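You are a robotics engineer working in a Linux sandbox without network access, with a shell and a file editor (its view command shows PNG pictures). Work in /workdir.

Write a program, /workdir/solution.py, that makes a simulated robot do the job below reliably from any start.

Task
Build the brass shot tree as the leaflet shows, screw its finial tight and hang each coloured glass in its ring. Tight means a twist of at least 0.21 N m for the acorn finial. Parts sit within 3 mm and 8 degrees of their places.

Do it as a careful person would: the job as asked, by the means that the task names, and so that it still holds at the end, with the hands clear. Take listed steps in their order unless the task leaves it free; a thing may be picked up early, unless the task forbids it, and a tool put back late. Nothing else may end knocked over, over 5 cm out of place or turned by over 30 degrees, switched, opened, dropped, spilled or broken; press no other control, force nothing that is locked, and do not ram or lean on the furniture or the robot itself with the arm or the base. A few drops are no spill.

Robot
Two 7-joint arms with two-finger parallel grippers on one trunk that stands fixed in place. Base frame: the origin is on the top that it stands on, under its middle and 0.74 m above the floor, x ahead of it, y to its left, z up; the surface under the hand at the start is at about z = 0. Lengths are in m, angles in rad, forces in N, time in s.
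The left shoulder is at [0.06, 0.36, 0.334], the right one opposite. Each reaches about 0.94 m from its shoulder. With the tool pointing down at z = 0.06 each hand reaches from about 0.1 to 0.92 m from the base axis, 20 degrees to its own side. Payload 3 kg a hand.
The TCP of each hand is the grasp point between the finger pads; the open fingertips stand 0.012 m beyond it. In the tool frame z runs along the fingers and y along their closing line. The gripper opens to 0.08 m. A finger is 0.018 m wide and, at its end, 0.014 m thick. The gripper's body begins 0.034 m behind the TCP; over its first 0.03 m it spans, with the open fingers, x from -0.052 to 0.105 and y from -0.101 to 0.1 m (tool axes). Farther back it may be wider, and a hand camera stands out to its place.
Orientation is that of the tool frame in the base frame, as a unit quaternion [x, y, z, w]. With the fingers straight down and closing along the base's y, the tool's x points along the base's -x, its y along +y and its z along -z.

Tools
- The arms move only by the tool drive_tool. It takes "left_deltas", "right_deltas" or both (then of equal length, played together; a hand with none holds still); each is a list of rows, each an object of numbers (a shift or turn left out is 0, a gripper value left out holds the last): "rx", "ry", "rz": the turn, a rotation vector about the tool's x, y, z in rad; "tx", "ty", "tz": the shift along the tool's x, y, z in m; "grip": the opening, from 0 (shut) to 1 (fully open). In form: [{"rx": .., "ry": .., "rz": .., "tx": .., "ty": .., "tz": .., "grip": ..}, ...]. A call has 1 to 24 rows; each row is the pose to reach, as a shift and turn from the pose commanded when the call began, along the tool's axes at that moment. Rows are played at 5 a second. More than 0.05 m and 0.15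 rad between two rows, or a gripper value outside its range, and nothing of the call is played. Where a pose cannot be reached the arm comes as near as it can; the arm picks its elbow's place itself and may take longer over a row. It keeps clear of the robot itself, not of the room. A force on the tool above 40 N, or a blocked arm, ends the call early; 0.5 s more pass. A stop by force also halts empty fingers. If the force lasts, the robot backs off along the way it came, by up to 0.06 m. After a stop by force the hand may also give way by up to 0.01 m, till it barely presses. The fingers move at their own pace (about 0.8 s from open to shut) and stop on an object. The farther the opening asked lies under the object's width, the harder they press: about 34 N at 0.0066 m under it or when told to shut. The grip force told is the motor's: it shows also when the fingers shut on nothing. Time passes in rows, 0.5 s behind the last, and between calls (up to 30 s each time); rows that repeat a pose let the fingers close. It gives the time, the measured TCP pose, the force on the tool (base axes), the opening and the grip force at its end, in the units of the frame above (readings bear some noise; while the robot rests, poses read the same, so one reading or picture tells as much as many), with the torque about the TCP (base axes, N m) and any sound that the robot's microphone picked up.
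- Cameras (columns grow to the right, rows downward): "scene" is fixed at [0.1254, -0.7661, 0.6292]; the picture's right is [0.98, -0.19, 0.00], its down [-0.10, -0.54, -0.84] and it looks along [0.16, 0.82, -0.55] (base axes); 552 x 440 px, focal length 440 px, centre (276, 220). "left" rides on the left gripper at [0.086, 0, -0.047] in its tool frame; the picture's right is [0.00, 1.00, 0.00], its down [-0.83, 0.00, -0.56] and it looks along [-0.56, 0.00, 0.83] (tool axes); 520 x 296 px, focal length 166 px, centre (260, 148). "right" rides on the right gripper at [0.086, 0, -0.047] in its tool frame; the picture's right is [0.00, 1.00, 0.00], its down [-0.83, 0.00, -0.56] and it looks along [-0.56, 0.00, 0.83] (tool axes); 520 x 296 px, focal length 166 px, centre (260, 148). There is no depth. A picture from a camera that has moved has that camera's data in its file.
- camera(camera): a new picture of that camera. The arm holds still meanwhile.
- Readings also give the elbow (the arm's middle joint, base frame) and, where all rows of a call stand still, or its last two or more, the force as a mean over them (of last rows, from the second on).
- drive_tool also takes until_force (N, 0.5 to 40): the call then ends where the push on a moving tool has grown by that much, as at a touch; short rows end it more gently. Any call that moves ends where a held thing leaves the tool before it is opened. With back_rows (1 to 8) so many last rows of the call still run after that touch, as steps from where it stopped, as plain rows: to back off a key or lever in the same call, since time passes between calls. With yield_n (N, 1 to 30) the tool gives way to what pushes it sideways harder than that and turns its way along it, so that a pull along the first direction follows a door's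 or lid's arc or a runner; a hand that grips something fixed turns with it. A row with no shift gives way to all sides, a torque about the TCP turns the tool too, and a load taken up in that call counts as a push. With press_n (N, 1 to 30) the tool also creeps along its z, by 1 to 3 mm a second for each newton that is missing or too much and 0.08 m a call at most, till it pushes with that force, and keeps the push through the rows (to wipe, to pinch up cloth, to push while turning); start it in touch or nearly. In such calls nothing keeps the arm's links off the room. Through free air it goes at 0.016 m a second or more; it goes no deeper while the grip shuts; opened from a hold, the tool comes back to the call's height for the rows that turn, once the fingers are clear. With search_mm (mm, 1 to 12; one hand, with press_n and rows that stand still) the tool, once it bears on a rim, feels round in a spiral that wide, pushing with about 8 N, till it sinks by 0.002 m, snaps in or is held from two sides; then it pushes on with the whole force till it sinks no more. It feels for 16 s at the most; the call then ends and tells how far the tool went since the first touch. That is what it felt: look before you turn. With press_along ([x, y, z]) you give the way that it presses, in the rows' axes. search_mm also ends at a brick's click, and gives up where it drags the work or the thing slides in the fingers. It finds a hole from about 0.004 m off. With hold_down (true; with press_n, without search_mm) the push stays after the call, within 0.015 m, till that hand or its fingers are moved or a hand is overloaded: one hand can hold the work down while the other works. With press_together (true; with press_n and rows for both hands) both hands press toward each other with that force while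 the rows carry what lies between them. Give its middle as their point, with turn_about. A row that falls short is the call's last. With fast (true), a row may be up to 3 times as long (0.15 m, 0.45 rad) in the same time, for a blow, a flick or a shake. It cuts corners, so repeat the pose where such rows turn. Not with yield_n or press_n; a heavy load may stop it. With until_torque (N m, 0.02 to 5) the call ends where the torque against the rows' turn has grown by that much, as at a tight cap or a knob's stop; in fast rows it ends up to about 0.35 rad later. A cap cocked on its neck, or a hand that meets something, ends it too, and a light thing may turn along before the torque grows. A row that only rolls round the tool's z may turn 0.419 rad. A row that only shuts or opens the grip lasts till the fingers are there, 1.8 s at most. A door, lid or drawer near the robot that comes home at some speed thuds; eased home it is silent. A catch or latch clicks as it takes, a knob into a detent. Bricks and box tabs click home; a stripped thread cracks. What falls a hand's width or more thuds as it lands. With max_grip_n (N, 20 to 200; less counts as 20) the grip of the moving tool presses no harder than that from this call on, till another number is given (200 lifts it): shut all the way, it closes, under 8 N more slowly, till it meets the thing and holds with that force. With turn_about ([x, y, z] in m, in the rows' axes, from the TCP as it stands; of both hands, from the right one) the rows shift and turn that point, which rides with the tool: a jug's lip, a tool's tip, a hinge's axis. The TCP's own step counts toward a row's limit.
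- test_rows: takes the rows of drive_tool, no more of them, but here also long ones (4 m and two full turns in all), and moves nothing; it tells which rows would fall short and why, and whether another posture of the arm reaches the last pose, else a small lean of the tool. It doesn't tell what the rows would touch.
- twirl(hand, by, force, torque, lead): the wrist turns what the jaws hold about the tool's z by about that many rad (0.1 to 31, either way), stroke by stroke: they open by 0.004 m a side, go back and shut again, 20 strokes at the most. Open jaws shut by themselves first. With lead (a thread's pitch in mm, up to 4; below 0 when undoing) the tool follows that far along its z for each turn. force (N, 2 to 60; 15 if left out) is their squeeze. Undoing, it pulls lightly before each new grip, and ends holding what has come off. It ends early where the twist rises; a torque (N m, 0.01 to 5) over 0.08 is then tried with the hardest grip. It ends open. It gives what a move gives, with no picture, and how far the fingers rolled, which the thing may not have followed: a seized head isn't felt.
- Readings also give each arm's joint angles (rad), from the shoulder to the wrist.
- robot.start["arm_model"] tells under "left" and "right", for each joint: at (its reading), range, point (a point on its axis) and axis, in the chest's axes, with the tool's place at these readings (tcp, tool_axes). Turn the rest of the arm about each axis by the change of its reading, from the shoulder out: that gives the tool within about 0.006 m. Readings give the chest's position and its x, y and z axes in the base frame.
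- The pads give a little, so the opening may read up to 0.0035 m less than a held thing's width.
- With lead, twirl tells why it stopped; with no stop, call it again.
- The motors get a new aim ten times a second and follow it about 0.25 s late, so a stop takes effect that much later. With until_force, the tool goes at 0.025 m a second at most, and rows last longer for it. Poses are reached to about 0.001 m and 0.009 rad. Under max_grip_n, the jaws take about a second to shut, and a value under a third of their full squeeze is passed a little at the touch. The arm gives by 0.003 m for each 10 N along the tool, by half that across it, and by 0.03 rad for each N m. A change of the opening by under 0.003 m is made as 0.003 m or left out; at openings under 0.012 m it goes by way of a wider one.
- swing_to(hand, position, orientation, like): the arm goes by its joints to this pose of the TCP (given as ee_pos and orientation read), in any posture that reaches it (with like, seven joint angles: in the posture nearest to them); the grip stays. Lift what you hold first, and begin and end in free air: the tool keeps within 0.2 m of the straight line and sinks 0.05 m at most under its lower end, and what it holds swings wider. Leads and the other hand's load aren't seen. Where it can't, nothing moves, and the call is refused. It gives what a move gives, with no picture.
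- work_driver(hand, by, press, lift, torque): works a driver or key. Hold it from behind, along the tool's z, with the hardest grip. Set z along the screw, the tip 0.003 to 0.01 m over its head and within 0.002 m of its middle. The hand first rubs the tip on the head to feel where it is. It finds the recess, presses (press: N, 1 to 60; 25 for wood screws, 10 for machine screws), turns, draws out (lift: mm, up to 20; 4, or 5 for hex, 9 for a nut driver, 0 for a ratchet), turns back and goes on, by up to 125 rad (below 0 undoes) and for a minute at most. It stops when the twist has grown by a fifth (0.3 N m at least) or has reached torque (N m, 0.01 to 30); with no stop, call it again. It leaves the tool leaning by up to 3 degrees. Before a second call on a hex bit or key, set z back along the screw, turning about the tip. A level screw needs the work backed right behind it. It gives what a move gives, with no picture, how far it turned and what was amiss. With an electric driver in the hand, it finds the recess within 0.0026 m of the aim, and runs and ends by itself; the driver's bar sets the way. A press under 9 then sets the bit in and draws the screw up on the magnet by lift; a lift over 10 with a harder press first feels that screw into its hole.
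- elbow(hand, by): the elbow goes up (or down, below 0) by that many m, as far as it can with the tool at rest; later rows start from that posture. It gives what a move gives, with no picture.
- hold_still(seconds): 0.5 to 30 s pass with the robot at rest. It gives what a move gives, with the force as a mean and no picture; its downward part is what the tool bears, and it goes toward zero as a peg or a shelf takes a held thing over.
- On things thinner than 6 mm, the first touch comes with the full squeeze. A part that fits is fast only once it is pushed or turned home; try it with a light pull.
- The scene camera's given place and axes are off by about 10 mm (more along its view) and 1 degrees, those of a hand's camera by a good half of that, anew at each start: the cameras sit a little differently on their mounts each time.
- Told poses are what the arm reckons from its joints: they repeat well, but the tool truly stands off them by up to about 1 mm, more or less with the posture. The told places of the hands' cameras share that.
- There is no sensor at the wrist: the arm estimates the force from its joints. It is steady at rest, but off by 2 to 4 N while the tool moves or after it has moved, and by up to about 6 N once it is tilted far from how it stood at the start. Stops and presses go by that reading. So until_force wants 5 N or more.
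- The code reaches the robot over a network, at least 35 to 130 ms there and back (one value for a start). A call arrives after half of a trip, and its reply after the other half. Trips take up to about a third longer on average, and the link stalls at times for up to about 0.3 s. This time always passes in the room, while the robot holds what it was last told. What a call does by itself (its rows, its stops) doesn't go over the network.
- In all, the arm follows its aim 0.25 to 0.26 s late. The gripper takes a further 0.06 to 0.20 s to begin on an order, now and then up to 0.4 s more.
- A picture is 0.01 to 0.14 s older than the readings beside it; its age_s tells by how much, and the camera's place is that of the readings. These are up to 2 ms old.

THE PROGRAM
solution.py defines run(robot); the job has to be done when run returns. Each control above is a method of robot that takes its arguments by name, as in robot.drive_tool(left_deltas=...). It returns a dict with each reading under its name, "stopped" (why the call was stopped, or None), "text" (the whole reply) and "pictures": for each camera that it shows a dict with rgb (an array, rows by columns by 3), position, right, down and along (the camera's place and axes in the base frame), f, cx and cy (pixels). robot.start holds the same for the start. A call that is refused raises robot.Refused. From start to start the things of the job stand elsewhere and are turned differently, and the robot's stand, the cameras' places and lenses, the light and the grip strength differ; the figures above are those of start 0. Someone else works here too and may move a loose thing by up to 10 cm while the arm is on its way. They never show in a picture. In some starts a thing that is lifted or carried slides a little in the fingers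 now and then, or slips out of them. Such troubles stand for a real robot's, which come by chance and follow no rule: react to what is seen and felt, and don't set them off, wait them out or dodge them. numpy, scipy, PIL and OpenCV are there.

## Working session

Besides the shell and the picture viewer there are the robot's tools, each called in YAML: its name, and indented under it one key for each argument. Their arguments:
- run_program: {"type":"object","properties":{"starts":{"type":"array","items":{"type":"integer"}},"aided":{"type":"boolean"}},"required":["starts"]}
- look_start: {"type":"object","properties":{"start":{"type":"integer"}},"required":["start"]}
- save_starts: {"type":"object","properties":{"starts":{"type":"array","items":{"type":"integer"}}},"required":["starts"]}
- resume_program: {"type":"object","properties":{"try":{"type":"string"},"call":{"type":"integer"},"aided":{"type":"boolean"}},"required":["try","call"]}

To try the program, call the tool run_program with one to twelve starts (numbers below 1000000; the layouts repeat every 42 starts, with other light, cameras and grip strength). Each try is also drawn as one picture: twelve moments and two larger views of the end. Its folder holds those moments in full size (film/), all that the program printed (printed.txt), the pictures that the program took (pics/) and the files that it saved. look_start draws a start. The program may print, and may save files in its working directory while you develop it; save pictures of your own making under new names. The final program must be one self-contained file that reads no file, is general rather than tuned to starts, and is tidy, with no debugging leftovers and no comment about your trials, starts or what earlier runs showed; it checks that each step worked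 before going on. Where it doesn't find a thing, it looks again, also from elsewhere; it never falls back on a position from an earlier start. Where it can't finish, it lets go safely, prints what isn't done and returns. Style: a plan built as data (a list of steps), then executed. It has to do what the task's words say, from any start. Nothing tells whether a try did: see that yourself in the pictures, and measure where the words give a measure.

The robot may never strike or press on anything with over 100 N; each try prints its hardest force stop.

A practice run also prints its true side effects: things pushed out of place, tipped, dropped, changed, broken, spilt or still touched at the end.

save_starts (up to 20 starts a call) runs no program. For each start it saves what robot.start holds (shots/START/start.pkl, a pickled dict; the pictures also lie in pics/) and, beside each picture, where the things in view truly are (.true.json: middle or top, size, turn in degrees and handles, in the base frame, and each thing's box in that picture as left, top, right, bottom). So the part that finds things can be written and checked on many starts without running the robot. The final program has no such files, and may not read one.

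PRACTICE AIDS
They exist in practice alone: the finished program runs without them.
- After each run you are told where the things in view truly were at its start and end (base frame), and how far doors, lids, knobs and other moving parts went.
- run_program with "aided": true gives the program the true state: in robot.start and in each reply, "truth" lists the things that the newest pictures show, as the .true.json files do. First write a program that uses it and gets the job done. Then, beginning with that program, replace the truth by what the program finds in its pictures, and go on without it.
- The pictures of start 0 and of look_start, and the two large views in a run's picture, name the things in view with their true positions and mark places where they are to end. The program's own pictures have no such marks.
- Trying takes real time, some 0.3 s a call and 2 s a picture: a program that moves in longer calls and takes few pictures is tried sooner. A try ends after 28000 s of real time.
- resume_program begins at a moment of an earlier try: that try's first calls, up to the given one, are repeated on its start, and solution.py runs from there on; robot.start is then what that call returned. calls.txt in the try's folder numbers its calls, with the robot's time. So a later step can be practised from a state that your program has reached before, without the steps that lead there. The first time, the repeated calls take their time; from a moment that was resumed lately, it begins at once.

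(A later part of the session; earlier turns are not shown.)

```bash
cd /workdir/dev; cat mk.sh; ./mk.sh; wc -l /workdir/solution.py; ls src; awk 'length>120' /workdir/solution.py | wc -l; python -m pyflakes /workdir/solution.py 2>&1 | head
```

```text
#!/bin/bash
cd /workdir/dev; cat src/*.py "$@" > ../solution.py; python -m py_compile ../solution.py && wc -l ../solution.py
2232 ../solution.py
2232 /workdir/solution.py
a_head.py
b_chain.py
c_things.py
d_plan.py
e_hand.py
f1_edges.py
f2_view.py
f3_fit.py
f4_find.py
g_grasp.py
h_bench.py
i_eyes.py
j_job.py
0
python3.13: No module named pyflakes
```

```bash
cd /workdir; grep -n -i "truth\|debug\|open(\|pickle\|trial\|start 0" solution.py | head -20; sed -n 1,60p solution.py
```

```text
"""Builds the brass shot tree, tightens its finial and hangs the six glasses.

PLAN, near the end, lists the steps and Job carries them out. Eyes finds the things by fitting their edges to the
hand cameras' pictures, Bench plans ways among them, and Hand drives an arm.
"""
import re
from contextlib import suppress
from dataclasses import dataclass, field, replace
from functools import cached_property, lru_cache, partial
from itertools import compress, islice, product

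import cv2
import numpy as np
from scipy import ndimage
from scipy.spatial import cKDTree
from scipy.spatial.transform import Rotation

HANDS = ('left', 'right')
UP = np.array([0., 0., 1.])
rad = np.radians


class Trouble(Exception):
    """A step did not go as planned."""


class FellShort(Trouble):
    """An arm could not reach a pose."""


class Refusal(Trouble):
    """The robot would not carry out a call."""


# ------------------------------------------------------------------ geometry

def turn(vector):
    return Rotation.from_rotvec(vector).as_matrix()


def rotvec(matrix):
    return Rotation.from_matrix(matrix).as_rotvec()


def heading(angle):
    return np.stack([np.cos(angle), np.sin(angle), 0. * angle], -1)


def bearing(vector):
    return np.arctan2(vector[..., 1], vector[..., 0])


def unit(vector):
    return vector / np.linalg.norm(vector, axis=-1, keepdims=True)


def wrap(angle, period=2 * np.pi):
    return (angle + period / 2) % period - period / 2
```

run_program:
  starts: [101,112,123,134]

```text
start 101: the program ran to its end; ended at 985 s after 446 calls; force stops 0; side effects: none; picture: runs/060_start101/film.png
truly, at the start (base frame, m): tree stand middle [0.324, -0.062, 0.108], turned -88.0 degrees; long tree arm middle [0.39, 0.114, 0.009], turned -1.0 degrees; spacer sleeve middle [0.399, 0.348, 0.023], turned 85.0 degrees; green shooter glass middle [0.453, -0.095, 0.029], turned -63.0 degrees; green shooter glass middle [0.187, -0.052, 0.029], turned 38.0 degrees; medium tree arm middle [0.354, 0.196, 0.009], turned 1.0 degrees; spacer sleeve middle [0.166, 0.042, 0.023], turned -154.0 degrees; orange shooter glass middle [0.249, -0.25, 0.029], turned 59.0 degrees; orange shooter glass middle [0.154,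 -0.223, 0.029], turned 56.0 degrees; short tree arm middle [0.304, 0.274, 0.009], turned 3.0 degrees; blue shooter glass middle [0.443, -0.274, 0.029], turned 119.0 degrees; blue shooter glass middle [0.356, -0.218, 0.029], turned -99.0 degrees; acorn finial middle [0.116, 0.079, 0.012], turned -149.0 degrees; shot tree leaflet middle [0.624, -0.16, 0.133], turned -90.0 degrees; absinthe glass middle [0.37, 0.545, 0.053], turned -90.0 degrees; red dasher bottle middle [0.415, -0.425, 0.05], turned -90.0 degrees
truly, at the end (base frame, m): tree stand middle [0.324, -0.062, 0.108], turned -88.0 degrees; long tree arm middle [0.324, -0.062, 0.067], turned -147.0 degrees; spacer sleeve middle [0.324, -0.062, 0.163], turned -15.0 degrees; green shooter glass middle [0.43, 0.007, 0.056], turned 15.0 degrees; green shooter glass middle [0.218, -0.13, 0.056], turned 103.0 degrees; medium tree arm middle [0.324, -0.062, 0.131], turned 91.0 degrees; spacer sleeve middle [0.324, -0.062, 0.099], turned -151.0 degrees; orange shooter glass middle [0.322, 0.036, 0.12], turned -119.0 degrees; orange shooter glass middle [0.324, -0.159, 0.12], turned -106.0 degrees; short tree arm middle [0.324, -0.062, 0.195], turned -27.0 degrees; blue shooter glass middle [0.385, -0.094, 0.184], turned -177.0 degrees; blue shooter glass middle [0.263, -0.031, 0.184], turned -23.0 degrees; acorn finial middle [0.324, -0.062, 0.225], turned 59.0 degrees; absinthe glass middle [0.37, 0.645, 0.053], turned -90.0 degrees; copper stirring spoon middle [0.187, -0.777, 0.021], turned -90.0 degrees; bar board middle [0.33, -0.78, 0.022], turned -90.0 degrees
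The tree is built, its finial is tight and the six glasses hang in their rings.

start 112: the program ran to its end; ended at 1053 s after 535 calls; force stops 0; side effects: none; picture: runs/060_start112/film.png
truly, at the start (base frame, m): tree stand middle [0.28, -0.005, 0.108], turned -82.0 degrees; long tree arm middle [0.316, 0.126, 0.009], turned -2.0 degrees; spacer sleeve middle [0.114, 0.094, 0.023], turned -61.0 degrees; green shooter glass middle [0.45, -0.243, 0.029], turned -120.0 degrees; green shooter glass middle [0.112, -0.006, 0.029], turned 1.0 degrees; medium tree arm middle [0.315, 0.226, 0.009], turned 2.0 degrees; spacer sleeve middle [0.263, -0.211, 0.023], turned -99.0 degrees; orange shooter glass middle [0.43, -0.049, 0.029], turned 137.0 degrees; orange shooter glass middle [0.205, -0.147, 0.029], turned -115.0 degrees; short tree arm middle [0.335, 0.364, 0.009], turned -137.0 degrees; blue shooter glass middle [0.369, -0.214, 0.029], turned -28.0 degrees; blue shooter glass middle [0.463, -0.16, 0.029], turned -141.0 degrees; acorn finial middle [0.442, 0.042, 0.012], turned 40.0 degrees; shot tree leaflet middle [0.616, -0.165, 0.133], turned -89.0 degrees; red dasher bottle middle [0.415, -0.425, 0.05], turned -90.0 degrees; small rye bottle middle [0.44, -0.515, 0.07], turned -90.0 degrees
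truly, at the end (base frame, m): tree stand middle [0.28, -0.005, 0.108], turned -82.0 degrees; long tree arm middle [0.28, -0.005, 0.067], turned 39.0 degrees; spacer sleeve middle [0.28, -0.005, 0.099], turned -5.0 degrees; green shooter glass middle [0.378, 0.076, 0.056], turned -110.0 degrees; green shooter glass middle [0.182, -0.086, 0.056], turned -110.0 degrees; medium tree arm middle [0.28, -0.005, 0.131], turned -81.0 degrees; spacer sleeve middle [0.281, -0.005, 0.163], turned -43.0 degrees; orange shooter glass middle [0.295, -0.101, 0.12], turned -5.0 degrees; orange shooter glass middle [0.265, 0.091, 0.12], turned 27.0 degrees; short tree arm middle [0.28, -0.005, 0.195], turned -21.0 degrees; blue shooter glass middle [0.216, 0.02, 0.184], turned 11.0 degrees; blue shooter glass middle [0.344, -0.03, 0.184], turned -56.0 degrees; acorn finial middle [0.28, -0.005, 0.225], turned 5.0 degrees; copper stirring spoon middle [0.187, -0.777, 0.021], turned -90.0 degrees; bar board middle [0.33, -0.78, 0.022], turned -90.0 degrees; spoon holder middle [0.187, -0.77, 0.013], turned -90.0 degrees
thread the long arm: the green glass is not where it was
thread the long arm: the green glass is not where it was
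thread the long arm: the green glass is not where it was
The tree is built, its finial is tight and the six glasses hang in their rings.

start 123: the program ran to its end; ended at 613 s after 261 calls; force stops 0; side effects: none; picture: runs/060_start123/film.png
truly, at the start (base frame, m): tree stand middle [0.303, 0.22, 0.108], turned -86.0 degrees; long tree arm middle [0.4, 0.348, 0.009], turned 3.0 degrees; spacer sleeve middle [0.16, 0.497, 0.023], turned -168.0 degrees; green shooter glass middle [0.48, 0.021, 0.029], turned -158.0 degrees; green shooter glass middle [0.39, 0.094, 0.029], turned 174.0 degrees; medium tree arm middle [0.362, 0.437, 0.009], turned -7.0 degrees; spacer sleeve middle [0.168, 0.082, 0.023], turned 172.0 degrees; orange shooter glass middle [0.079, 0.148, 0.029], turned -180.0 degrees; orange shooter glass middle [0.253, 0.056, 0.029], turned -39.0 degrees; short tree arm middle [0.373, 0.588, 0.009], turned 118.0 degrees; blue shooter glass middle [0.137, 0.236, 0.029], turned 151.0 degrees; blue shooter glass middle [0.284, -0.082, 0.029], turned 137.0 degrees; acorn finial middle [0.484, 0.236, 0.012], turned 171.0 degrees; shot tree leaflet middle [0.671, 0.109, 0.133], turned -90.0 degrees; red dasher bottle middle [0.465, -0.175, 0.05], turned -90.0 degrees; mist pump middle [0.36, -0.185, 0.057], turned -90.0 degrees
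truly, at the end (base frame, m): tree stand middle [0.23, 0.198, 0.108], turned -87.0 degrees; long tree arm middle [0.4, 0.348, 0.009], turned 3.0 degrees; spacer sleeve middle [0.16, 0.497, 0.023], turned -168.0 degrees; green shooter glass middle [0.48, 0.021, 0.029], turned -158.0 degrees; green shooter glass middle [0.39, 0.094, 0.029], turned 174.0 degrees; medium tree arm middle [0.362, 0.437, 0.009], turned -7.0 degrees; spacer sleeve middle [0.168, 0.082, 0.023], turned 172.0 degrees; orange shooter glass middle [0.38, -0.019, 0.029], turned 1.0 degrees; orange shooter glass middle [0.253, 0.056, 0.029], turned -39.0 degrees; short tree arm middle [0.373, 0.588, 0.009], turned 118.0 degrees; blue shooter glass middle [0.137, 0.236, 0.029], turned 151.0 degrees; blue shooter glass middle [0.284, -0.082, 0.029], turned 137.0 degrees; acorn finial middle [0.484, 0.236, 0.012], turned 171.0 degrees; absinthe glass middle [0.42, 0.795, 0.053], turned -90.0 degrees; slotted spoon middle [0.212, 0.827, 0.016], turned -90.0 degrees; pewter saucer middle [0.31, 0.795, 0.007], turned -90.0 degrees
find the parts: the stand was not seen clearly
thread the long arm: there is no way to take the blue glass
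thread the long arm: there is no way to take the blue glass
thread the long arm: there is no way to take the blue glass
thread the long arm: there is no way to take the blue glass
thread the long arm: there is no way to take the blue glass
thread the long arm: there is no way to take the blue glass
thread the long arm: there is no way to take the blue glass
thread the long arm: there is no way to take the blue glass
thread the long arm: there is no way to take the blue glass
thread the long arm: there is no way to take the blue glass
thread the long arm: there is no way to take the blue glass
thread the long arm: there is no way to take the blue glass
Stopped: could not thread the long arm. Not done: thread the long arm, true_up the long arm, thread the sleeve, thread the medium arm, true_up the medium arm, thread the sleeve, thread the short arm, true_up the short arm, set_on the finial, look_over the arms, true_up the long arm, true_up the medium arm, true_up the short arm, tighten the finial, hang the green glass, hang the green glass, hang the orange glass, hang the orange glass, hang the blue glass, hang the blue glass, inspect the parts.

start 134: the program ran to its end; ended at 930 s after 508 calls; force stops 0; side effects: none; picture: runs/060_start134/film.png
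truly, at the start (base frame, m): tree stand middle [0.327, 0.033, 0.108], turned -87.0 degrees; long tree arm middle [0.342, 0.174, 0.009], turned 174.0 degrees; spacer sleeve middle [0.291, -0.184, 0.023], turned 173.0 degrees; green shooter glass middle [0.4, -0.253, 0.029], turned 72.0 degrees; green shooter glass middle [0.423, -0.113, 0.029], turned -79.0 degrees; medium tree arm middle [0.385, 0.255, 0.009], turned 0.0 degrees; spacer sleeve middle [0.125, 0.032, 0.023], turned 63.0 degrees; orange shooter glass middle [0.468, 0.01, 0.029], turned 59.0 degrees; orange shooter glass middle [0.188, 0.079, 0.029], turned 12.0 degrees; short tree arm middle [0.328, 0.378, 0.009], turned -42.0 degrees; blue shooter glass middle [0.193, -0.243, 0.029], turned 34.0 degrees; blue shooter glass middle [0.302, -0.12, 0.029], turned -120.0 degrees; acorn finial middle [0.108, -0.157, 0.012], turned 164.0 degrees; shot tree leaflet middle [0.674, -0.11, 0.133], turned -90.0 degrees; red dasher bottle middle [0.465, -0.375, 0.05], turned -90.0 degrees; mist pump middle [0.36, -0.385, 0.057], turned -90.0 degrees
truly, at the end (base frame, m): tree stand middle [0.327, 0.033, 0.108], turned -87.0 degrees; long tree arm middle [0.327, 0.033, 0.067], turned -147.0 degrees; spacer sleeve middle [0.327, 0.033, 0.163], turned -178.0 degrees; green shooter glass middle [0.22, -0.036, 0.056], turned -179.0 degrees; green shooter glass middle [0.434, 0.102, 0.056], turned -15.0 degrees; medium tree arm middle [0.327, 0.033, 0.131], turned -86.0 degrees; spacer sleeve middle [0.327, 0.033, 0.099], turned 152.0 degrees; orange shooter glass middle [0.321, 0.13, 0.12], turned 112.0 degrees; orange shooter glass middle [0.335, -0.064, 0.12], turned -178.0 degrees; short tree arm middle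 [0.327, 0.033, 0.195], turned -24.0 degrees; blue shooter glass middle [0.39, 0.005, 0.184], turned -18.0 degrees; blue shooter glass middle [0.265, 0.06, 0.184], turned 171.0 degrees; acorn finial middle [0.327, 0.033, 0.225], turned 34.0 degrees; copper stirring spoon middle [0.237, -0.727, 0.021], turned -90.0 degrees; absinthe glass middle [0.42, 0.695, 0.053], turned -90.0 degrees; spoon holder middle [0.237, -0.72, 0.013], turned -90.0 degrees
The tree is built, its finial is tight and the six glasses hang in their rings.
```

```bash
cd /workdir/dev; cat src/j_job.py
```

```text
# -------------------------------------------------------------------- the job

@dataclass(frozen=True)
class Step:
    action: str                    # the method of Job that does it
    kind: str = ''                 # the part
    on: str = 'stand'              # what carries it, and the part's place in the frame of that
    x: float = 0.
    z: float = 0.
    degrees: float = 0.

    def __str__(self):
        return f'{self.action} the {self.kind or "parts"}'

    def place(self, things):
        base = next(thing for thing in things if thing.kind == self.on)
        point = base.pose.carry(np.array([self.x, 0., self.z]))
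        return standing(point, base.yaw + rad(self.degrees), point[2])


PLAN = [
    Step('find'),
    Step('lay_out'),
    Step('thread', 'long arm', z=0.058),
    Step('true_up', 'long arm'),
    Step('thread', 'sleeve', z=0.076),
    Step('thread', 'medium arm', z=0.122, degrees=60),
    Step('true_up', 'medium arm'),
    Step('thread', 'sleeve', z=0.140),
    Step('thread', 'short arm', z=0.186, degrees=120),
    Step('true_up', 'short arm'),
    Step('set_on', 'finial', on='short arm', z=0.0255),
    Step('look_over', 'arms'),
    *(Step('true_up', arm) for arm in REACH),
    Step('tighten', 'finial', z=0.204),
    *(Step('hang', colour, on=arm, x=side * REACH[arm], z=PLATE - GLASS_STEP)
      for colour, arm in zip(COLOURS, REACH) for side in (1, -1)),
    Step('inspect'),
]
MOUNTS = [step for step in PLAN if step.action in ('thread', 'set_on', 'hang')]
MOUNT_OF = {step.kind: step for step in MOUNTS}
TRIES = 12
EASY, HOPELESS = 22, 500                        # costs of ways
SHIFTS = (0.044, 0.07, 0.1)                     # by which the tree may slide off a thing that has rolled under it
MEETING = np.array([0.42, 0., 0.41])            # where one hand passes a thing to the other
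TWISTS = rad([0, 4, -4, 8, -8, 13, -13])        # tried in turn where a hub doesn't take the hexagon
PROBES = np.array([(0, 0), (1, 0), (-1, 0), (0, 1), (0, -1), (1.7, 0), (-1.7, 0)])    # where a part misses its mouth
SLACK = {'hub': 0.0015, 'sleeve': 0.002, 'finial': 0.0015, 'glass': 0.003}            # the unit of these
TORQUES = (0.3, 0.3, 0.3, 0.28, 0.26, 0.25)     # N m for the finial, call by call: the fingers may slip at the first
PROOF, PITCH = 0.24, 1.25                       # N m that it has to bear at the end; mm a turn


class Job:
    def __init__(self, robot):
        self.bench = Bench(robot)
        self.eyes = Eyes(self.bench)
        self.parts = {}            # the thing that each step has used

    def carry_out(self, step):
        met = []
        for self.bench.setbacks in range(TRIES):
            try:
                self.recover()
                return getattr(self, step.action)(step)
            except Trouble as trouble:
                print(f'{step}: {trouble}')
                if str(trouble) in met:        # the same again: next time the hands are to come another way
                    for hand in self.bench.hands:
                        hand.snags.append(hand.pose)
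                met.append(str(trouble))
        raise Trouble(f'could not {step}')

    def recover(self):
        for hand in self.bench.hands:
            hand.rise()
        for hand in self.bench.hands:
            if hand.thing and hand.caught:
                self.put_aside(hand)
        for thing in self.bench.things:
            if thing.lost:
                self.eyes.search(thing)

    def let_go(self):
        """Puts down what is held and takes the hands clear."""
        for hand in self.bench.hands:
            for move in [self.put_aside] * 2 + [self.bench.park] * 2:
                try:
                    if hand.thing or move == self.bench.park:
                        move(hand)
                except Trouble as trouble:
                    print(f'letting go: {trouble}')

    # making room

    def find(self, step):
        self.eyes.survey(stray=float(self.bench.setbacks > 0))

    def stages(self, tree):
        """Yields each step still to be done, with the tree as it will then be."""
        for step in MOUNTS:
            if step not in self.parts or not self.parts[step].placed:
                yield step, tree
                tree = tree + [Thing(step.kind, step.place(tree))]

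    def spares(self):
        """The loose things, in the order in which they are used: the nearest to the post first."""
        loose = [thing for thing in self.bench.besides(*(hand.thing for hand in self.bench.hands)) if thing.loose]
        return sorted(loose, key=lambda thing: apart(thing.middle, self.bench.stand.pose.p))

    def in_the_way(self, built):
        """The loose things that the growing tree would touch or shut in."""
        spares, found = self.spares(), []
        for count, (step, tree) in enumerate(self.stages(built)):
            thing = next(thing for thing in spares if thing.kind == step.kind)
            spares.remove(thing)
            coming = [part for part in tree if not part.placed]
            near = apart(thing.middle, built[0].pose.p) < 0.25 + REACH.get(thing.kind, 0.15 * thing.lying)
            if count and coming and near:
                skin = cKDTree(np.concatenate([part.balls() for part in coming])[:, :3])
                way = self.bench.best([way for way in grasps(thing, rough=True) if way.cost < EASY], tree)
                if skin.query(thing.balls()[:, :3])[0].min() < 0.016 or not way or way.cost > EASY:
                    found.append(thing)
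        return found

    def effort(self, built):
        """How hard the rest of the job is on a tree that stands so; HOPELESS for each part that can't be put on."""
        bench, total = self.bench, 30 * len(self.in_the_way(built))
        for step, tree in self.stages(built):
            thing = Thing(step.kind, step.place(tree))
            if bench.space([]).load_room(thing.pose.p[None], thing.pose.R[None], thing.skin)[0] < 0.008:
                total += 2 * HOPELESS
            if thing.shape in ('hub', 'glass'):
                usual = sorted({way.note: way for way in grasps(thing) if not way.out}.values(), key=cost_of)[:12]
                ways = ((grasp, bench.way_on(step, thing, tree, hand, grip_on(thing, grasp.goal)))
                        for grasp in usual for hand in bench.hands)
                total += min(islice((grasp.cost + way.cost for grasp, way in ways if way), 2), default=HOPELESS)
        return total

    def lay_out(self, step):
        """Chooses along which corners of the post's hexagon the long arm is to lie."""
        stand = self.bench.stand
        stand.pose = min(spun(stand.pose, rad([0, 60, 120])), key=lambda pose: self.effort([replace(stand, pose=pose)]))

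    def shift_off(self, thing):
        """The long arm and a shift along it that frees a thing under the tree and leaves room for the rest."""
        bench = self.bench
        arms = [part for part in bench.tree if part.kind == 'long arm']
        bearable = self.effort(bench.tree) + HOPELESS / 2
        for arm, distance, side in product(arms, SHIFTS, (1, -1)):
            shift = side * distance * heading(arm.yaw)
            moved = [replace(part, pose=part.pose.shifted(shift)) for part in bench.tree]
            way = bench.tree_passes(shift, bench.space([thing])) and bench.best(grasps(thing, rough=True), moved)
            if way and way.cost < 45 and self.effort(moved) < bearable:
                return arm, shift
        thing.lost = True          # it may have been mistaken
        raise Trouble(f'there is no way to take the {thing.kind}')

    def shift_tree(self, thing, depth):
        """Slides the tree off a thing that has rolled under it, unless something has to make room first."""
        bench, (arm, shift) = self.bench, self.shift_off(thing)
        for other in self.spares():
            if not bench.tree_passes(shift, Space(other.balls(), np.inf)):
                return self.set_aside(other, depth)
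        tree, way = bench.tree, self.reach_ring(arm, lambda: bench.way_to_slide(arm, shift))
        hand, bench.stand.lost = way.hand, True
        try:
            hand.jaws(0.)
            hand.move(hand.pose.shifted(shift), step=0.004)
        finally:
            hand.jaws(way.gap)
        for part in tree:
            part.pose = part.pose.shifted(shift)
        return self.recover()

    def reach_ring(self, arm, plan):
        """Brings open fingers down to a ring of an arm on the tree, on the way that plan() gives; tells that way."""
        way = self.bench.enter(plan)
        if not way:
            raise Trouble(f'no hand reaches a ring of the {arm.kind}')
        hand, hold = way.hand, arm.pose.inverse() @ way.goal
        hand.jaws(way.gap)
        hand.move(way.goal.shifted(0.06 * UP))
        arm.lost = not self.eyes.confirm(arm, [self.eyes.look(hand)])
        if arm.lost or hand.feel(arm.pose @ hold) > 0.004:
            raise Trouble(f'the ring of the {arm.kind} is not where it was')
        return way

    def set_aside(self, thing, depth=0):
        rest = replace(thing)
        hand = self.take(thing, lambda hand, grip: self.bench.way_aside(thing, rest, hand, grip), depth + 1)
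        self.put_aside(self.turn_over(hand) if rest.upside_down else hand)

    def turn_over(self, giver):
        """Passes a thing that is held by its underside to the other hand, whose fingers cross the giver's."""
        bench, thing, taker = self.bench, giver.thing, self.bench.other(giver)
        across = unit(taker.chain.shoulder - giver.chain.shoulder)
        level = Pose(MEETING, turn(np.cross(UP, across) * np.pi / 2))
        offers = [way_down(thing, giver.grip, level @ standing(UP, roll), 0., thing.skin) for roll in YAWS]
        if not bench.enter(lambda: bench.best(offers, bench.besides(thing), [giver])):
            raise Trouble(f'the {thing.kind} cannot be held out')
        self.eyes.check_grip(self.eyes.look(giver))
        holds = [thing.pose @ hold for hold, _, _ in holds_standing(Thing(thing.kind, standing(UP)))]
        ways = [Way(hold, gap=opening(thing, grip_on(thing, hold)), out=(0.09 * across,)) for hold in holds
                if hold.R[:, 2] @ thing.pose.R[:, 2] < -0.99 and abs(hold.R[:, 1] @ giver.pose.R[:, 1]) < 0.15]
        way = bench.best(ways, bench.besides(thing), [taker])
        if not way:
            raise Trouble(f'the {thing.kind} cannot be taken over')
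        bench.swing(way)
        taker.jaws(way.gap)
        taker.trail = [taker.pose]
        taker.move(way.goal.shifted(0.03 * across))
        if taker.feel(way.goal) > 0.004 or not taker.close_on(thing, way.gap):
            raise Trouble(f'the {taker.name} hand did not get hold of the {thing.kind}')
        taker.rest = replace(thing, pose=standing(giver.rest.middle, giver.rest.yaw))
        giver.release()
        giver.move(giver.pose.shifted(-0.06 * across), step=0.015)
        taker.rise()
        return taker

    def put_aside(self, hand):
        thing = hand.thing
        way = self.bench.enter(lambda: self.bench.way_aside(thing, hand.rest, hand, hand.grip))
        if not way:
            raise Trouble(f'there is no room to put the {thing.kind} down')
        view = self.eyes.look(hand)
        if not (hand.caught or askew(hand.grip)):
            self.eyes.check_grip(view)
        self.eyes.check_neighbours(view, way.note.p)
        goal = way.note @ hand.grip.inverse()
        if np.linalg.norm(rotvec(way.goal.R.T @ goal.R)) > rad(8):    # only the planned way is known to be clear
            goal = way.goal
        hand.move(goal.shifted(0.025 * UP))
        hand.feel(goal, step=0.002)
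        hand.release()
        thing.pose, thing.lost = way.note, True
        hand.move(goal.shifted(0.07 * UP), step=0.025)
        if not hand.caught and way.cost < 120:
            self.eyes.confirm(thing, [self.eyes.look(hand)])
        self.recover()

    # taking a part

    def take(self, thing, put, depth=0):
        """Picks a thing up so that put() has a way on; first moves it or its neighbours if need be."""
        bench = self.bench
        for _ in range(4):
            way = bench.enter(lambda: bench.choose(thing, put, rough=depth > 0))
            if way:
                self.grasp(thing, way)
                return way.hand
            blockers = bench.blockers(thing, put, rough=depth > 0)
            if depth == 0 and not 0 < len(blockers) < 3:
                blockers = [thing]
            if depth > 2 or not (blockers or bench.give):
                break
            if not blockers:
                self.shift_tree(thing, depth)
            for other in blockers:
                self.set_aside(other, depth)
        raise Trouble(f'there is no way to take the {thing.kind}')

    def grasp(self, thing, way):
        hand, eyes = way.hand, self.eyes
        hold = thing.pose.inverse() @ way.goal

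        def aim(view):
            if len(view.edges(thing, self.bench.besides(thing))[0]) > 30 and not eyes.confirm(thing, [view]):
                thing.lost = True
                raise Trouble(f'the {thing.kind} is not where it was')
            return thing.pose @ hold

        *corners, over, entry = way.corners()
        hand.jaws(way.gap)
        hand.trail = [entry]
        (hand.feel if self.bench.paring else hand.move)(over)
        view = eyes.look(hand)
        goal = aim(view)
        eyes.check_neighbours(view, thing.middle)
        if any(other.lost for other in self.bench.things):
            raise Trouble('a neighbour has been moved')
        for corner in corners[::-1]:
            hand.trail.append(hand.pose)
            if hand.feel(goal.shifted(corner.p - way.goal.p), step=0.005) > 0.004:
                hand.snags.append(hand.pose)
                thing.lost = True
                raise Trouble(f'the hand met something on its way to the {thing.kind}')
        hand.settle(aim(eyes.look(hand)))
        hand.rest = replace(thing)
        if not hand.close_on(thing, way.gap):
            thing.lost = True
            raise Trouble(f'the fingers did not close on the {thing.kind}')
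        if not way.out:
            hand.move(hand.pose.shifted(0.02 * UP), step=0.011)
        hand.rise()

    # putting it on the tree

    def fetch(self, step):
        """A hand with a step's part in it."""
        bench = self.bench
        for hand in bench.hands:
            if hand.thing is self.parts.get(step, hand):
                return hand
            if hand.thing:
                self.put_aside(hand)
        for thing in self.in_the_way(bench.tree):
            self.set_aside(thing)
        thing = self.parts[step] = next(thing for thing in self.spares() if thing.kind == step.kind)
        return self.take(thing, lambda hand, grip: bench.way_on(step, thing, bench.besides(thing), hand, grip))

    def bring(self, step, hand):
        """Swings a held part over its place; plans again where it has slid in the fingers."""
        bench, thing = self.bench, hand.thing
        for allowed in rad([5, 6, 7, 8]):
            planned = hand.grip
            plan = partial(bench.way_on, step, thing, bench.besides(thing), hand, planned)
            way = bench.enter(lambda: plan() or plan(GIVE))
            if not way:
                break
            view = self.eyes.look(hand)
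            self.eyes.sight(step, view)
            if not self.eyes.check_grip(view):
                break
            slide = planned.inverse() @ hand.grip
            if np.linalg.norm(slide.p) < 0.004 and np.linalg.norm(rotvec(slide.R)) < allowed:
                return way
        self.put_aside(hand)
        raise Trouble(f'the {thing.kind} sat badly in the fingers')

    def line_up(self, step, hand, pose, twist, probe):
        """Brings a held part in line with its place as that is seen, a little above its mouth."""
        offset = hand.pose.R[:, 1] * probe[1] + np.cross(hand.pose.R[:, 1], UP) * probe[0]
        for _ in range(4):
            hand.move(pose @ hand.grip.inverse())
            view = self.eyes.look(hand)
            place = self.eyes.sight(step, view)
            self.eyes.check_grip(view)
            yaw = bearing(pose.R[:, 0])
            if step.kind in REACH:
                yaw += wrap(bearing(place.R[:, 0]) + twist - yaw, np.pi)
            pose = standing(place.p + offset, yaw, pose.p[2])
            error = pose.inverse() @ hand.thing.pose
            if apart(error.p, UP) < 0.003 and np.linalg.norm(rotvec(error.R)) < rad(4):
                break
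        hand.settle(pose @ hand.grip.inverse())
        return pose

    def insert(self, step, hand, end, mouth, enough):
        """Lowers a held part toward a pose till it is deep enough; where it catches, it tries a little off."""
        thing, pose, twists, probes = hand.thing, end.at_height(mouth + 0.012), list(TWISTS), list(PROBES)
        shallow, highest = thing.kind == 'finial', 0.
        if shallow:                # it sinks so little that a touch well off the middle has to tell the stud's height
            probes.insert(0, np.array([0, 4]))
        while twists and probes:
            pose = self.line_up(step, hand, pose, twists[0], probes[0] * SLACK[thing.shape])
            hand.feel(pose.at_height(mouth + 0.003) @ hand.grip.inverse())
            hand.feel(pose.at_height(end.p[2]) @ hand.grip.inverse(), step=0.0025)
            if thing.pose.p[2] < max(enough, end.p[2] + 0.0015) and (not shallow or hand.pose.p[2] < highest - 0.003):
                return
            highest = max(highest, hand.pose.p[2])
            (twists if step.kind in REACH and thing.pose.p[2] < HEX_TOP + 0.002 else probes).pop(0)
            hand.move(hand.pose.shifted((pose.p[2] - thing.pose.p[2]) * UP), step=0.01)
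        raise Trouble(f'the {thing.kind} does not go on')

    def mount(self, step, mouth, enough, push=0.):
        """Puts a step's part in its place, unless it is there."""
        if step in self.parts and self.parts[step].placed:
            return
        hand = self.fetch(step)
        thing, way = hand.thing, self.bring(step, hand)
        try:
            self.insert(step, hand, way.note.shifted(-push * UP), mouth, enough)
            hand.release()
        finally:
            if not hand.thing:
                place = step.place(self.bench.things)
                thing.pose = place if step.kind in REACH else Pose(place.p)
                thing.placed = thing.lost = True
        hand.move(hand.pose.shifted(0.045 * UP), step=0.015)
        if not self.eyes.confirm(thing, [self.eyes.look(hand)], ON_TREE):
            raise Trouble(f'the {thing.kind} is not seen in its place')

    def thread(self, step):
        self.mount(step, STUD_TOP, HEX_TOP - 0.006)

    def look_over(self, step):
        """Measures the arms anew; as far as most of them have turned alike, the stand has turned."""
        stand, arms = self.bench.stand, [part for part in self.bench.tree if part.kind in REACH]
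        before, views = np.array([arm.yaw for arm in arms]), self.eyes.look_round(stand.pose.p)
        stand.lost = not all(self.eyes.confirm(arm, views) for arm in arms)
        if stand.lost:
            raise Trouble('the tree is not where it was')
        stand.pose = spun(stand.pose, [np.median(wrap([arm.yaw for arm in arms] - before))])[0]

    def skew(self, arm):
        """By how much an arm on the tree has to turn to lie in line."""
        place = MOUNT_OF[arm.kind].place(self.bench.things)
        return wrap(bearing(place.R[:, 0]) - arm.yaw, np.pi)

    def true_up(self, step):
        """Turns an arm that sits askew on the hexagon into line, by one of its rings."""
        self.thread(MOUNT_OF[step.kind])
        bench, arm = self.bench, self.parts[MOUNT_OF[step.kind]]
        if abs(self.skew(arm)) < rad(3 + bench.setbacks):
            return
        ways = [Way(arm.pose @ Pose(np.array([side * REACH[arm.kind], 0., 0.006]), tool_axes(yaw, tilt)), 8 * tilt ** 2)
                for side, yaw, tilt in product((1, -1), (0., np.pi), TILTS)]
        hand = self.reach_ring(arm, lambda: bench.best(ways, bench.besides(arm))).hand
        hold = arm.pose.inverse() @ hand.pose
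        hand.jaws(2 * RING_OUT + 0.002)
        arm.pose = spun(arm.pose, [self.skew(arm)])[0]
        hand.feel(arm.pose @ hold, step=0.003)
        hand.jaws(0.07)
        hand.move(hand.pose.shifted(0.06 * UP), step=0.02)
        arm.lost = not self.eyes.confirm(arm, [self.eyes.look(hand)])
        if arm.lost or abs(self.skew(arm)) > rad(4):
            raise Trouble(f'the {arm.kind} still sits askew')

    def set_on(self, step):
        self.mount(step, STUD_TOP - 0.002, STUD_TOP - 0.001, push=0.004)

    def hang(self, step):
        height = step.place(self.bench.things).p[2]
        self.mount(step, height + GLASS_STEP, height + 0.01)

    def reach_finial(self, finial, lowest):
        """Brings open fingers round the finial on the post; tells the hand."""
        bench = self.bench
        top = at_height(bench.stand.pose.p, max(finial.pose.p[2] + 0.015, lowest))
        way = bench.enter(lambda: bench.best([Way(Pose(top, tool_axes(yaw)), gap=0.046) for yaw in YAWS], []))
        if not way:
            raise Trouble('no hand reaches the finial')
        hand = way.hand
        hand.jaws(way.gap)
        hand.move(way.goal.shifted(0.03 * UP))
        if not self.eyes.confirm(finial, [self.eyes.look(hand)], ON_TREE):
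            finial.lost = True
            raise Trouble('the finial is not on the post')
        goal = Pose(at_height(finial.pose.p, top[2]), way.goal.R)
        hand.feel(goal)
        hand.settle(goal)
        return hand

    def tighten(self, step):
        cap = MOUNT_OF[step.kind]
        self.set_on(cap)
        finial, arm = self.parts[cap], self.parts[MOUNT_OF[cap.on]]
        lowest = step.z + 0.0185   # to begin a turn from: lower down, the fingertips would catch the hub
        hand = self.reach_finial(finial, lowest)
        for torque in TORQUES:
            if hand.pose.p[2] < lowest - 0.001:
                hand.move(hand.pose.at_height(lowest))
            if hand.twirl(31., 15., torque, lead=PITCH):
                break
        tight = hand.twirl(3., 30., PROOF) or hand.twirl(3., 30., PROOF)
        hand.move(hand.pose.shifted(0.025 * UP))
        view, finial.pose = self.eyes.look(hand), step.place(self.bench.things)
        if not self.eyes.confirm(finial, [view], ON_TREE) or finial.pose.p[2] > step.z + 0.003:
            raise Trouble('the finial is not down')
        if self.eyes.confirm(arm, [view]) and abs(self.skew(arm)) > rad(5 + self.bench.setbacks):
            self.reach_finial(finial, lowest).twirl(-5., 60., 1.)
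            self.look_over(step)
            self.true_up(MOUNT_OF[cap.on])
            raise Trouble(f'the {arm.kind} had turned with the finial')
        if not tight:
            raise Trouble('the finial is not tight')

    def inspect(self, step):
        """Looks the tree over; a glass that isn't in its ring is hung again."""
        for mount in MOUNTS:
            getattr(self, mount.action)(mount)
        views = self.eyes.look_round(self.bench.stand.pose.p, 4)
        for thing in self.parts.values():
            thing.lost = thing.shape == 'glass' and not self.eyes.confirm(thing, views, ON_TREE)
        if any(thing.lost for thing in self.parts.values()):
            raise Trouble('a glass is not seen in its ring')


def run(robot):
    job, steps = Job(robot), list(PLAN)
    try:
        while steps:
            job.carry_out(steps[0])
            steps.pop(0)
    except Trouble as trouble:
        print(f'Stopped: {trouble}. Not done: {", ".join(map(str, steps))}.')
    finally:
        job.let_go()
    if not steps:
        print('The tree is built, its finial is tight and the six glasses hang in their rings.')
```

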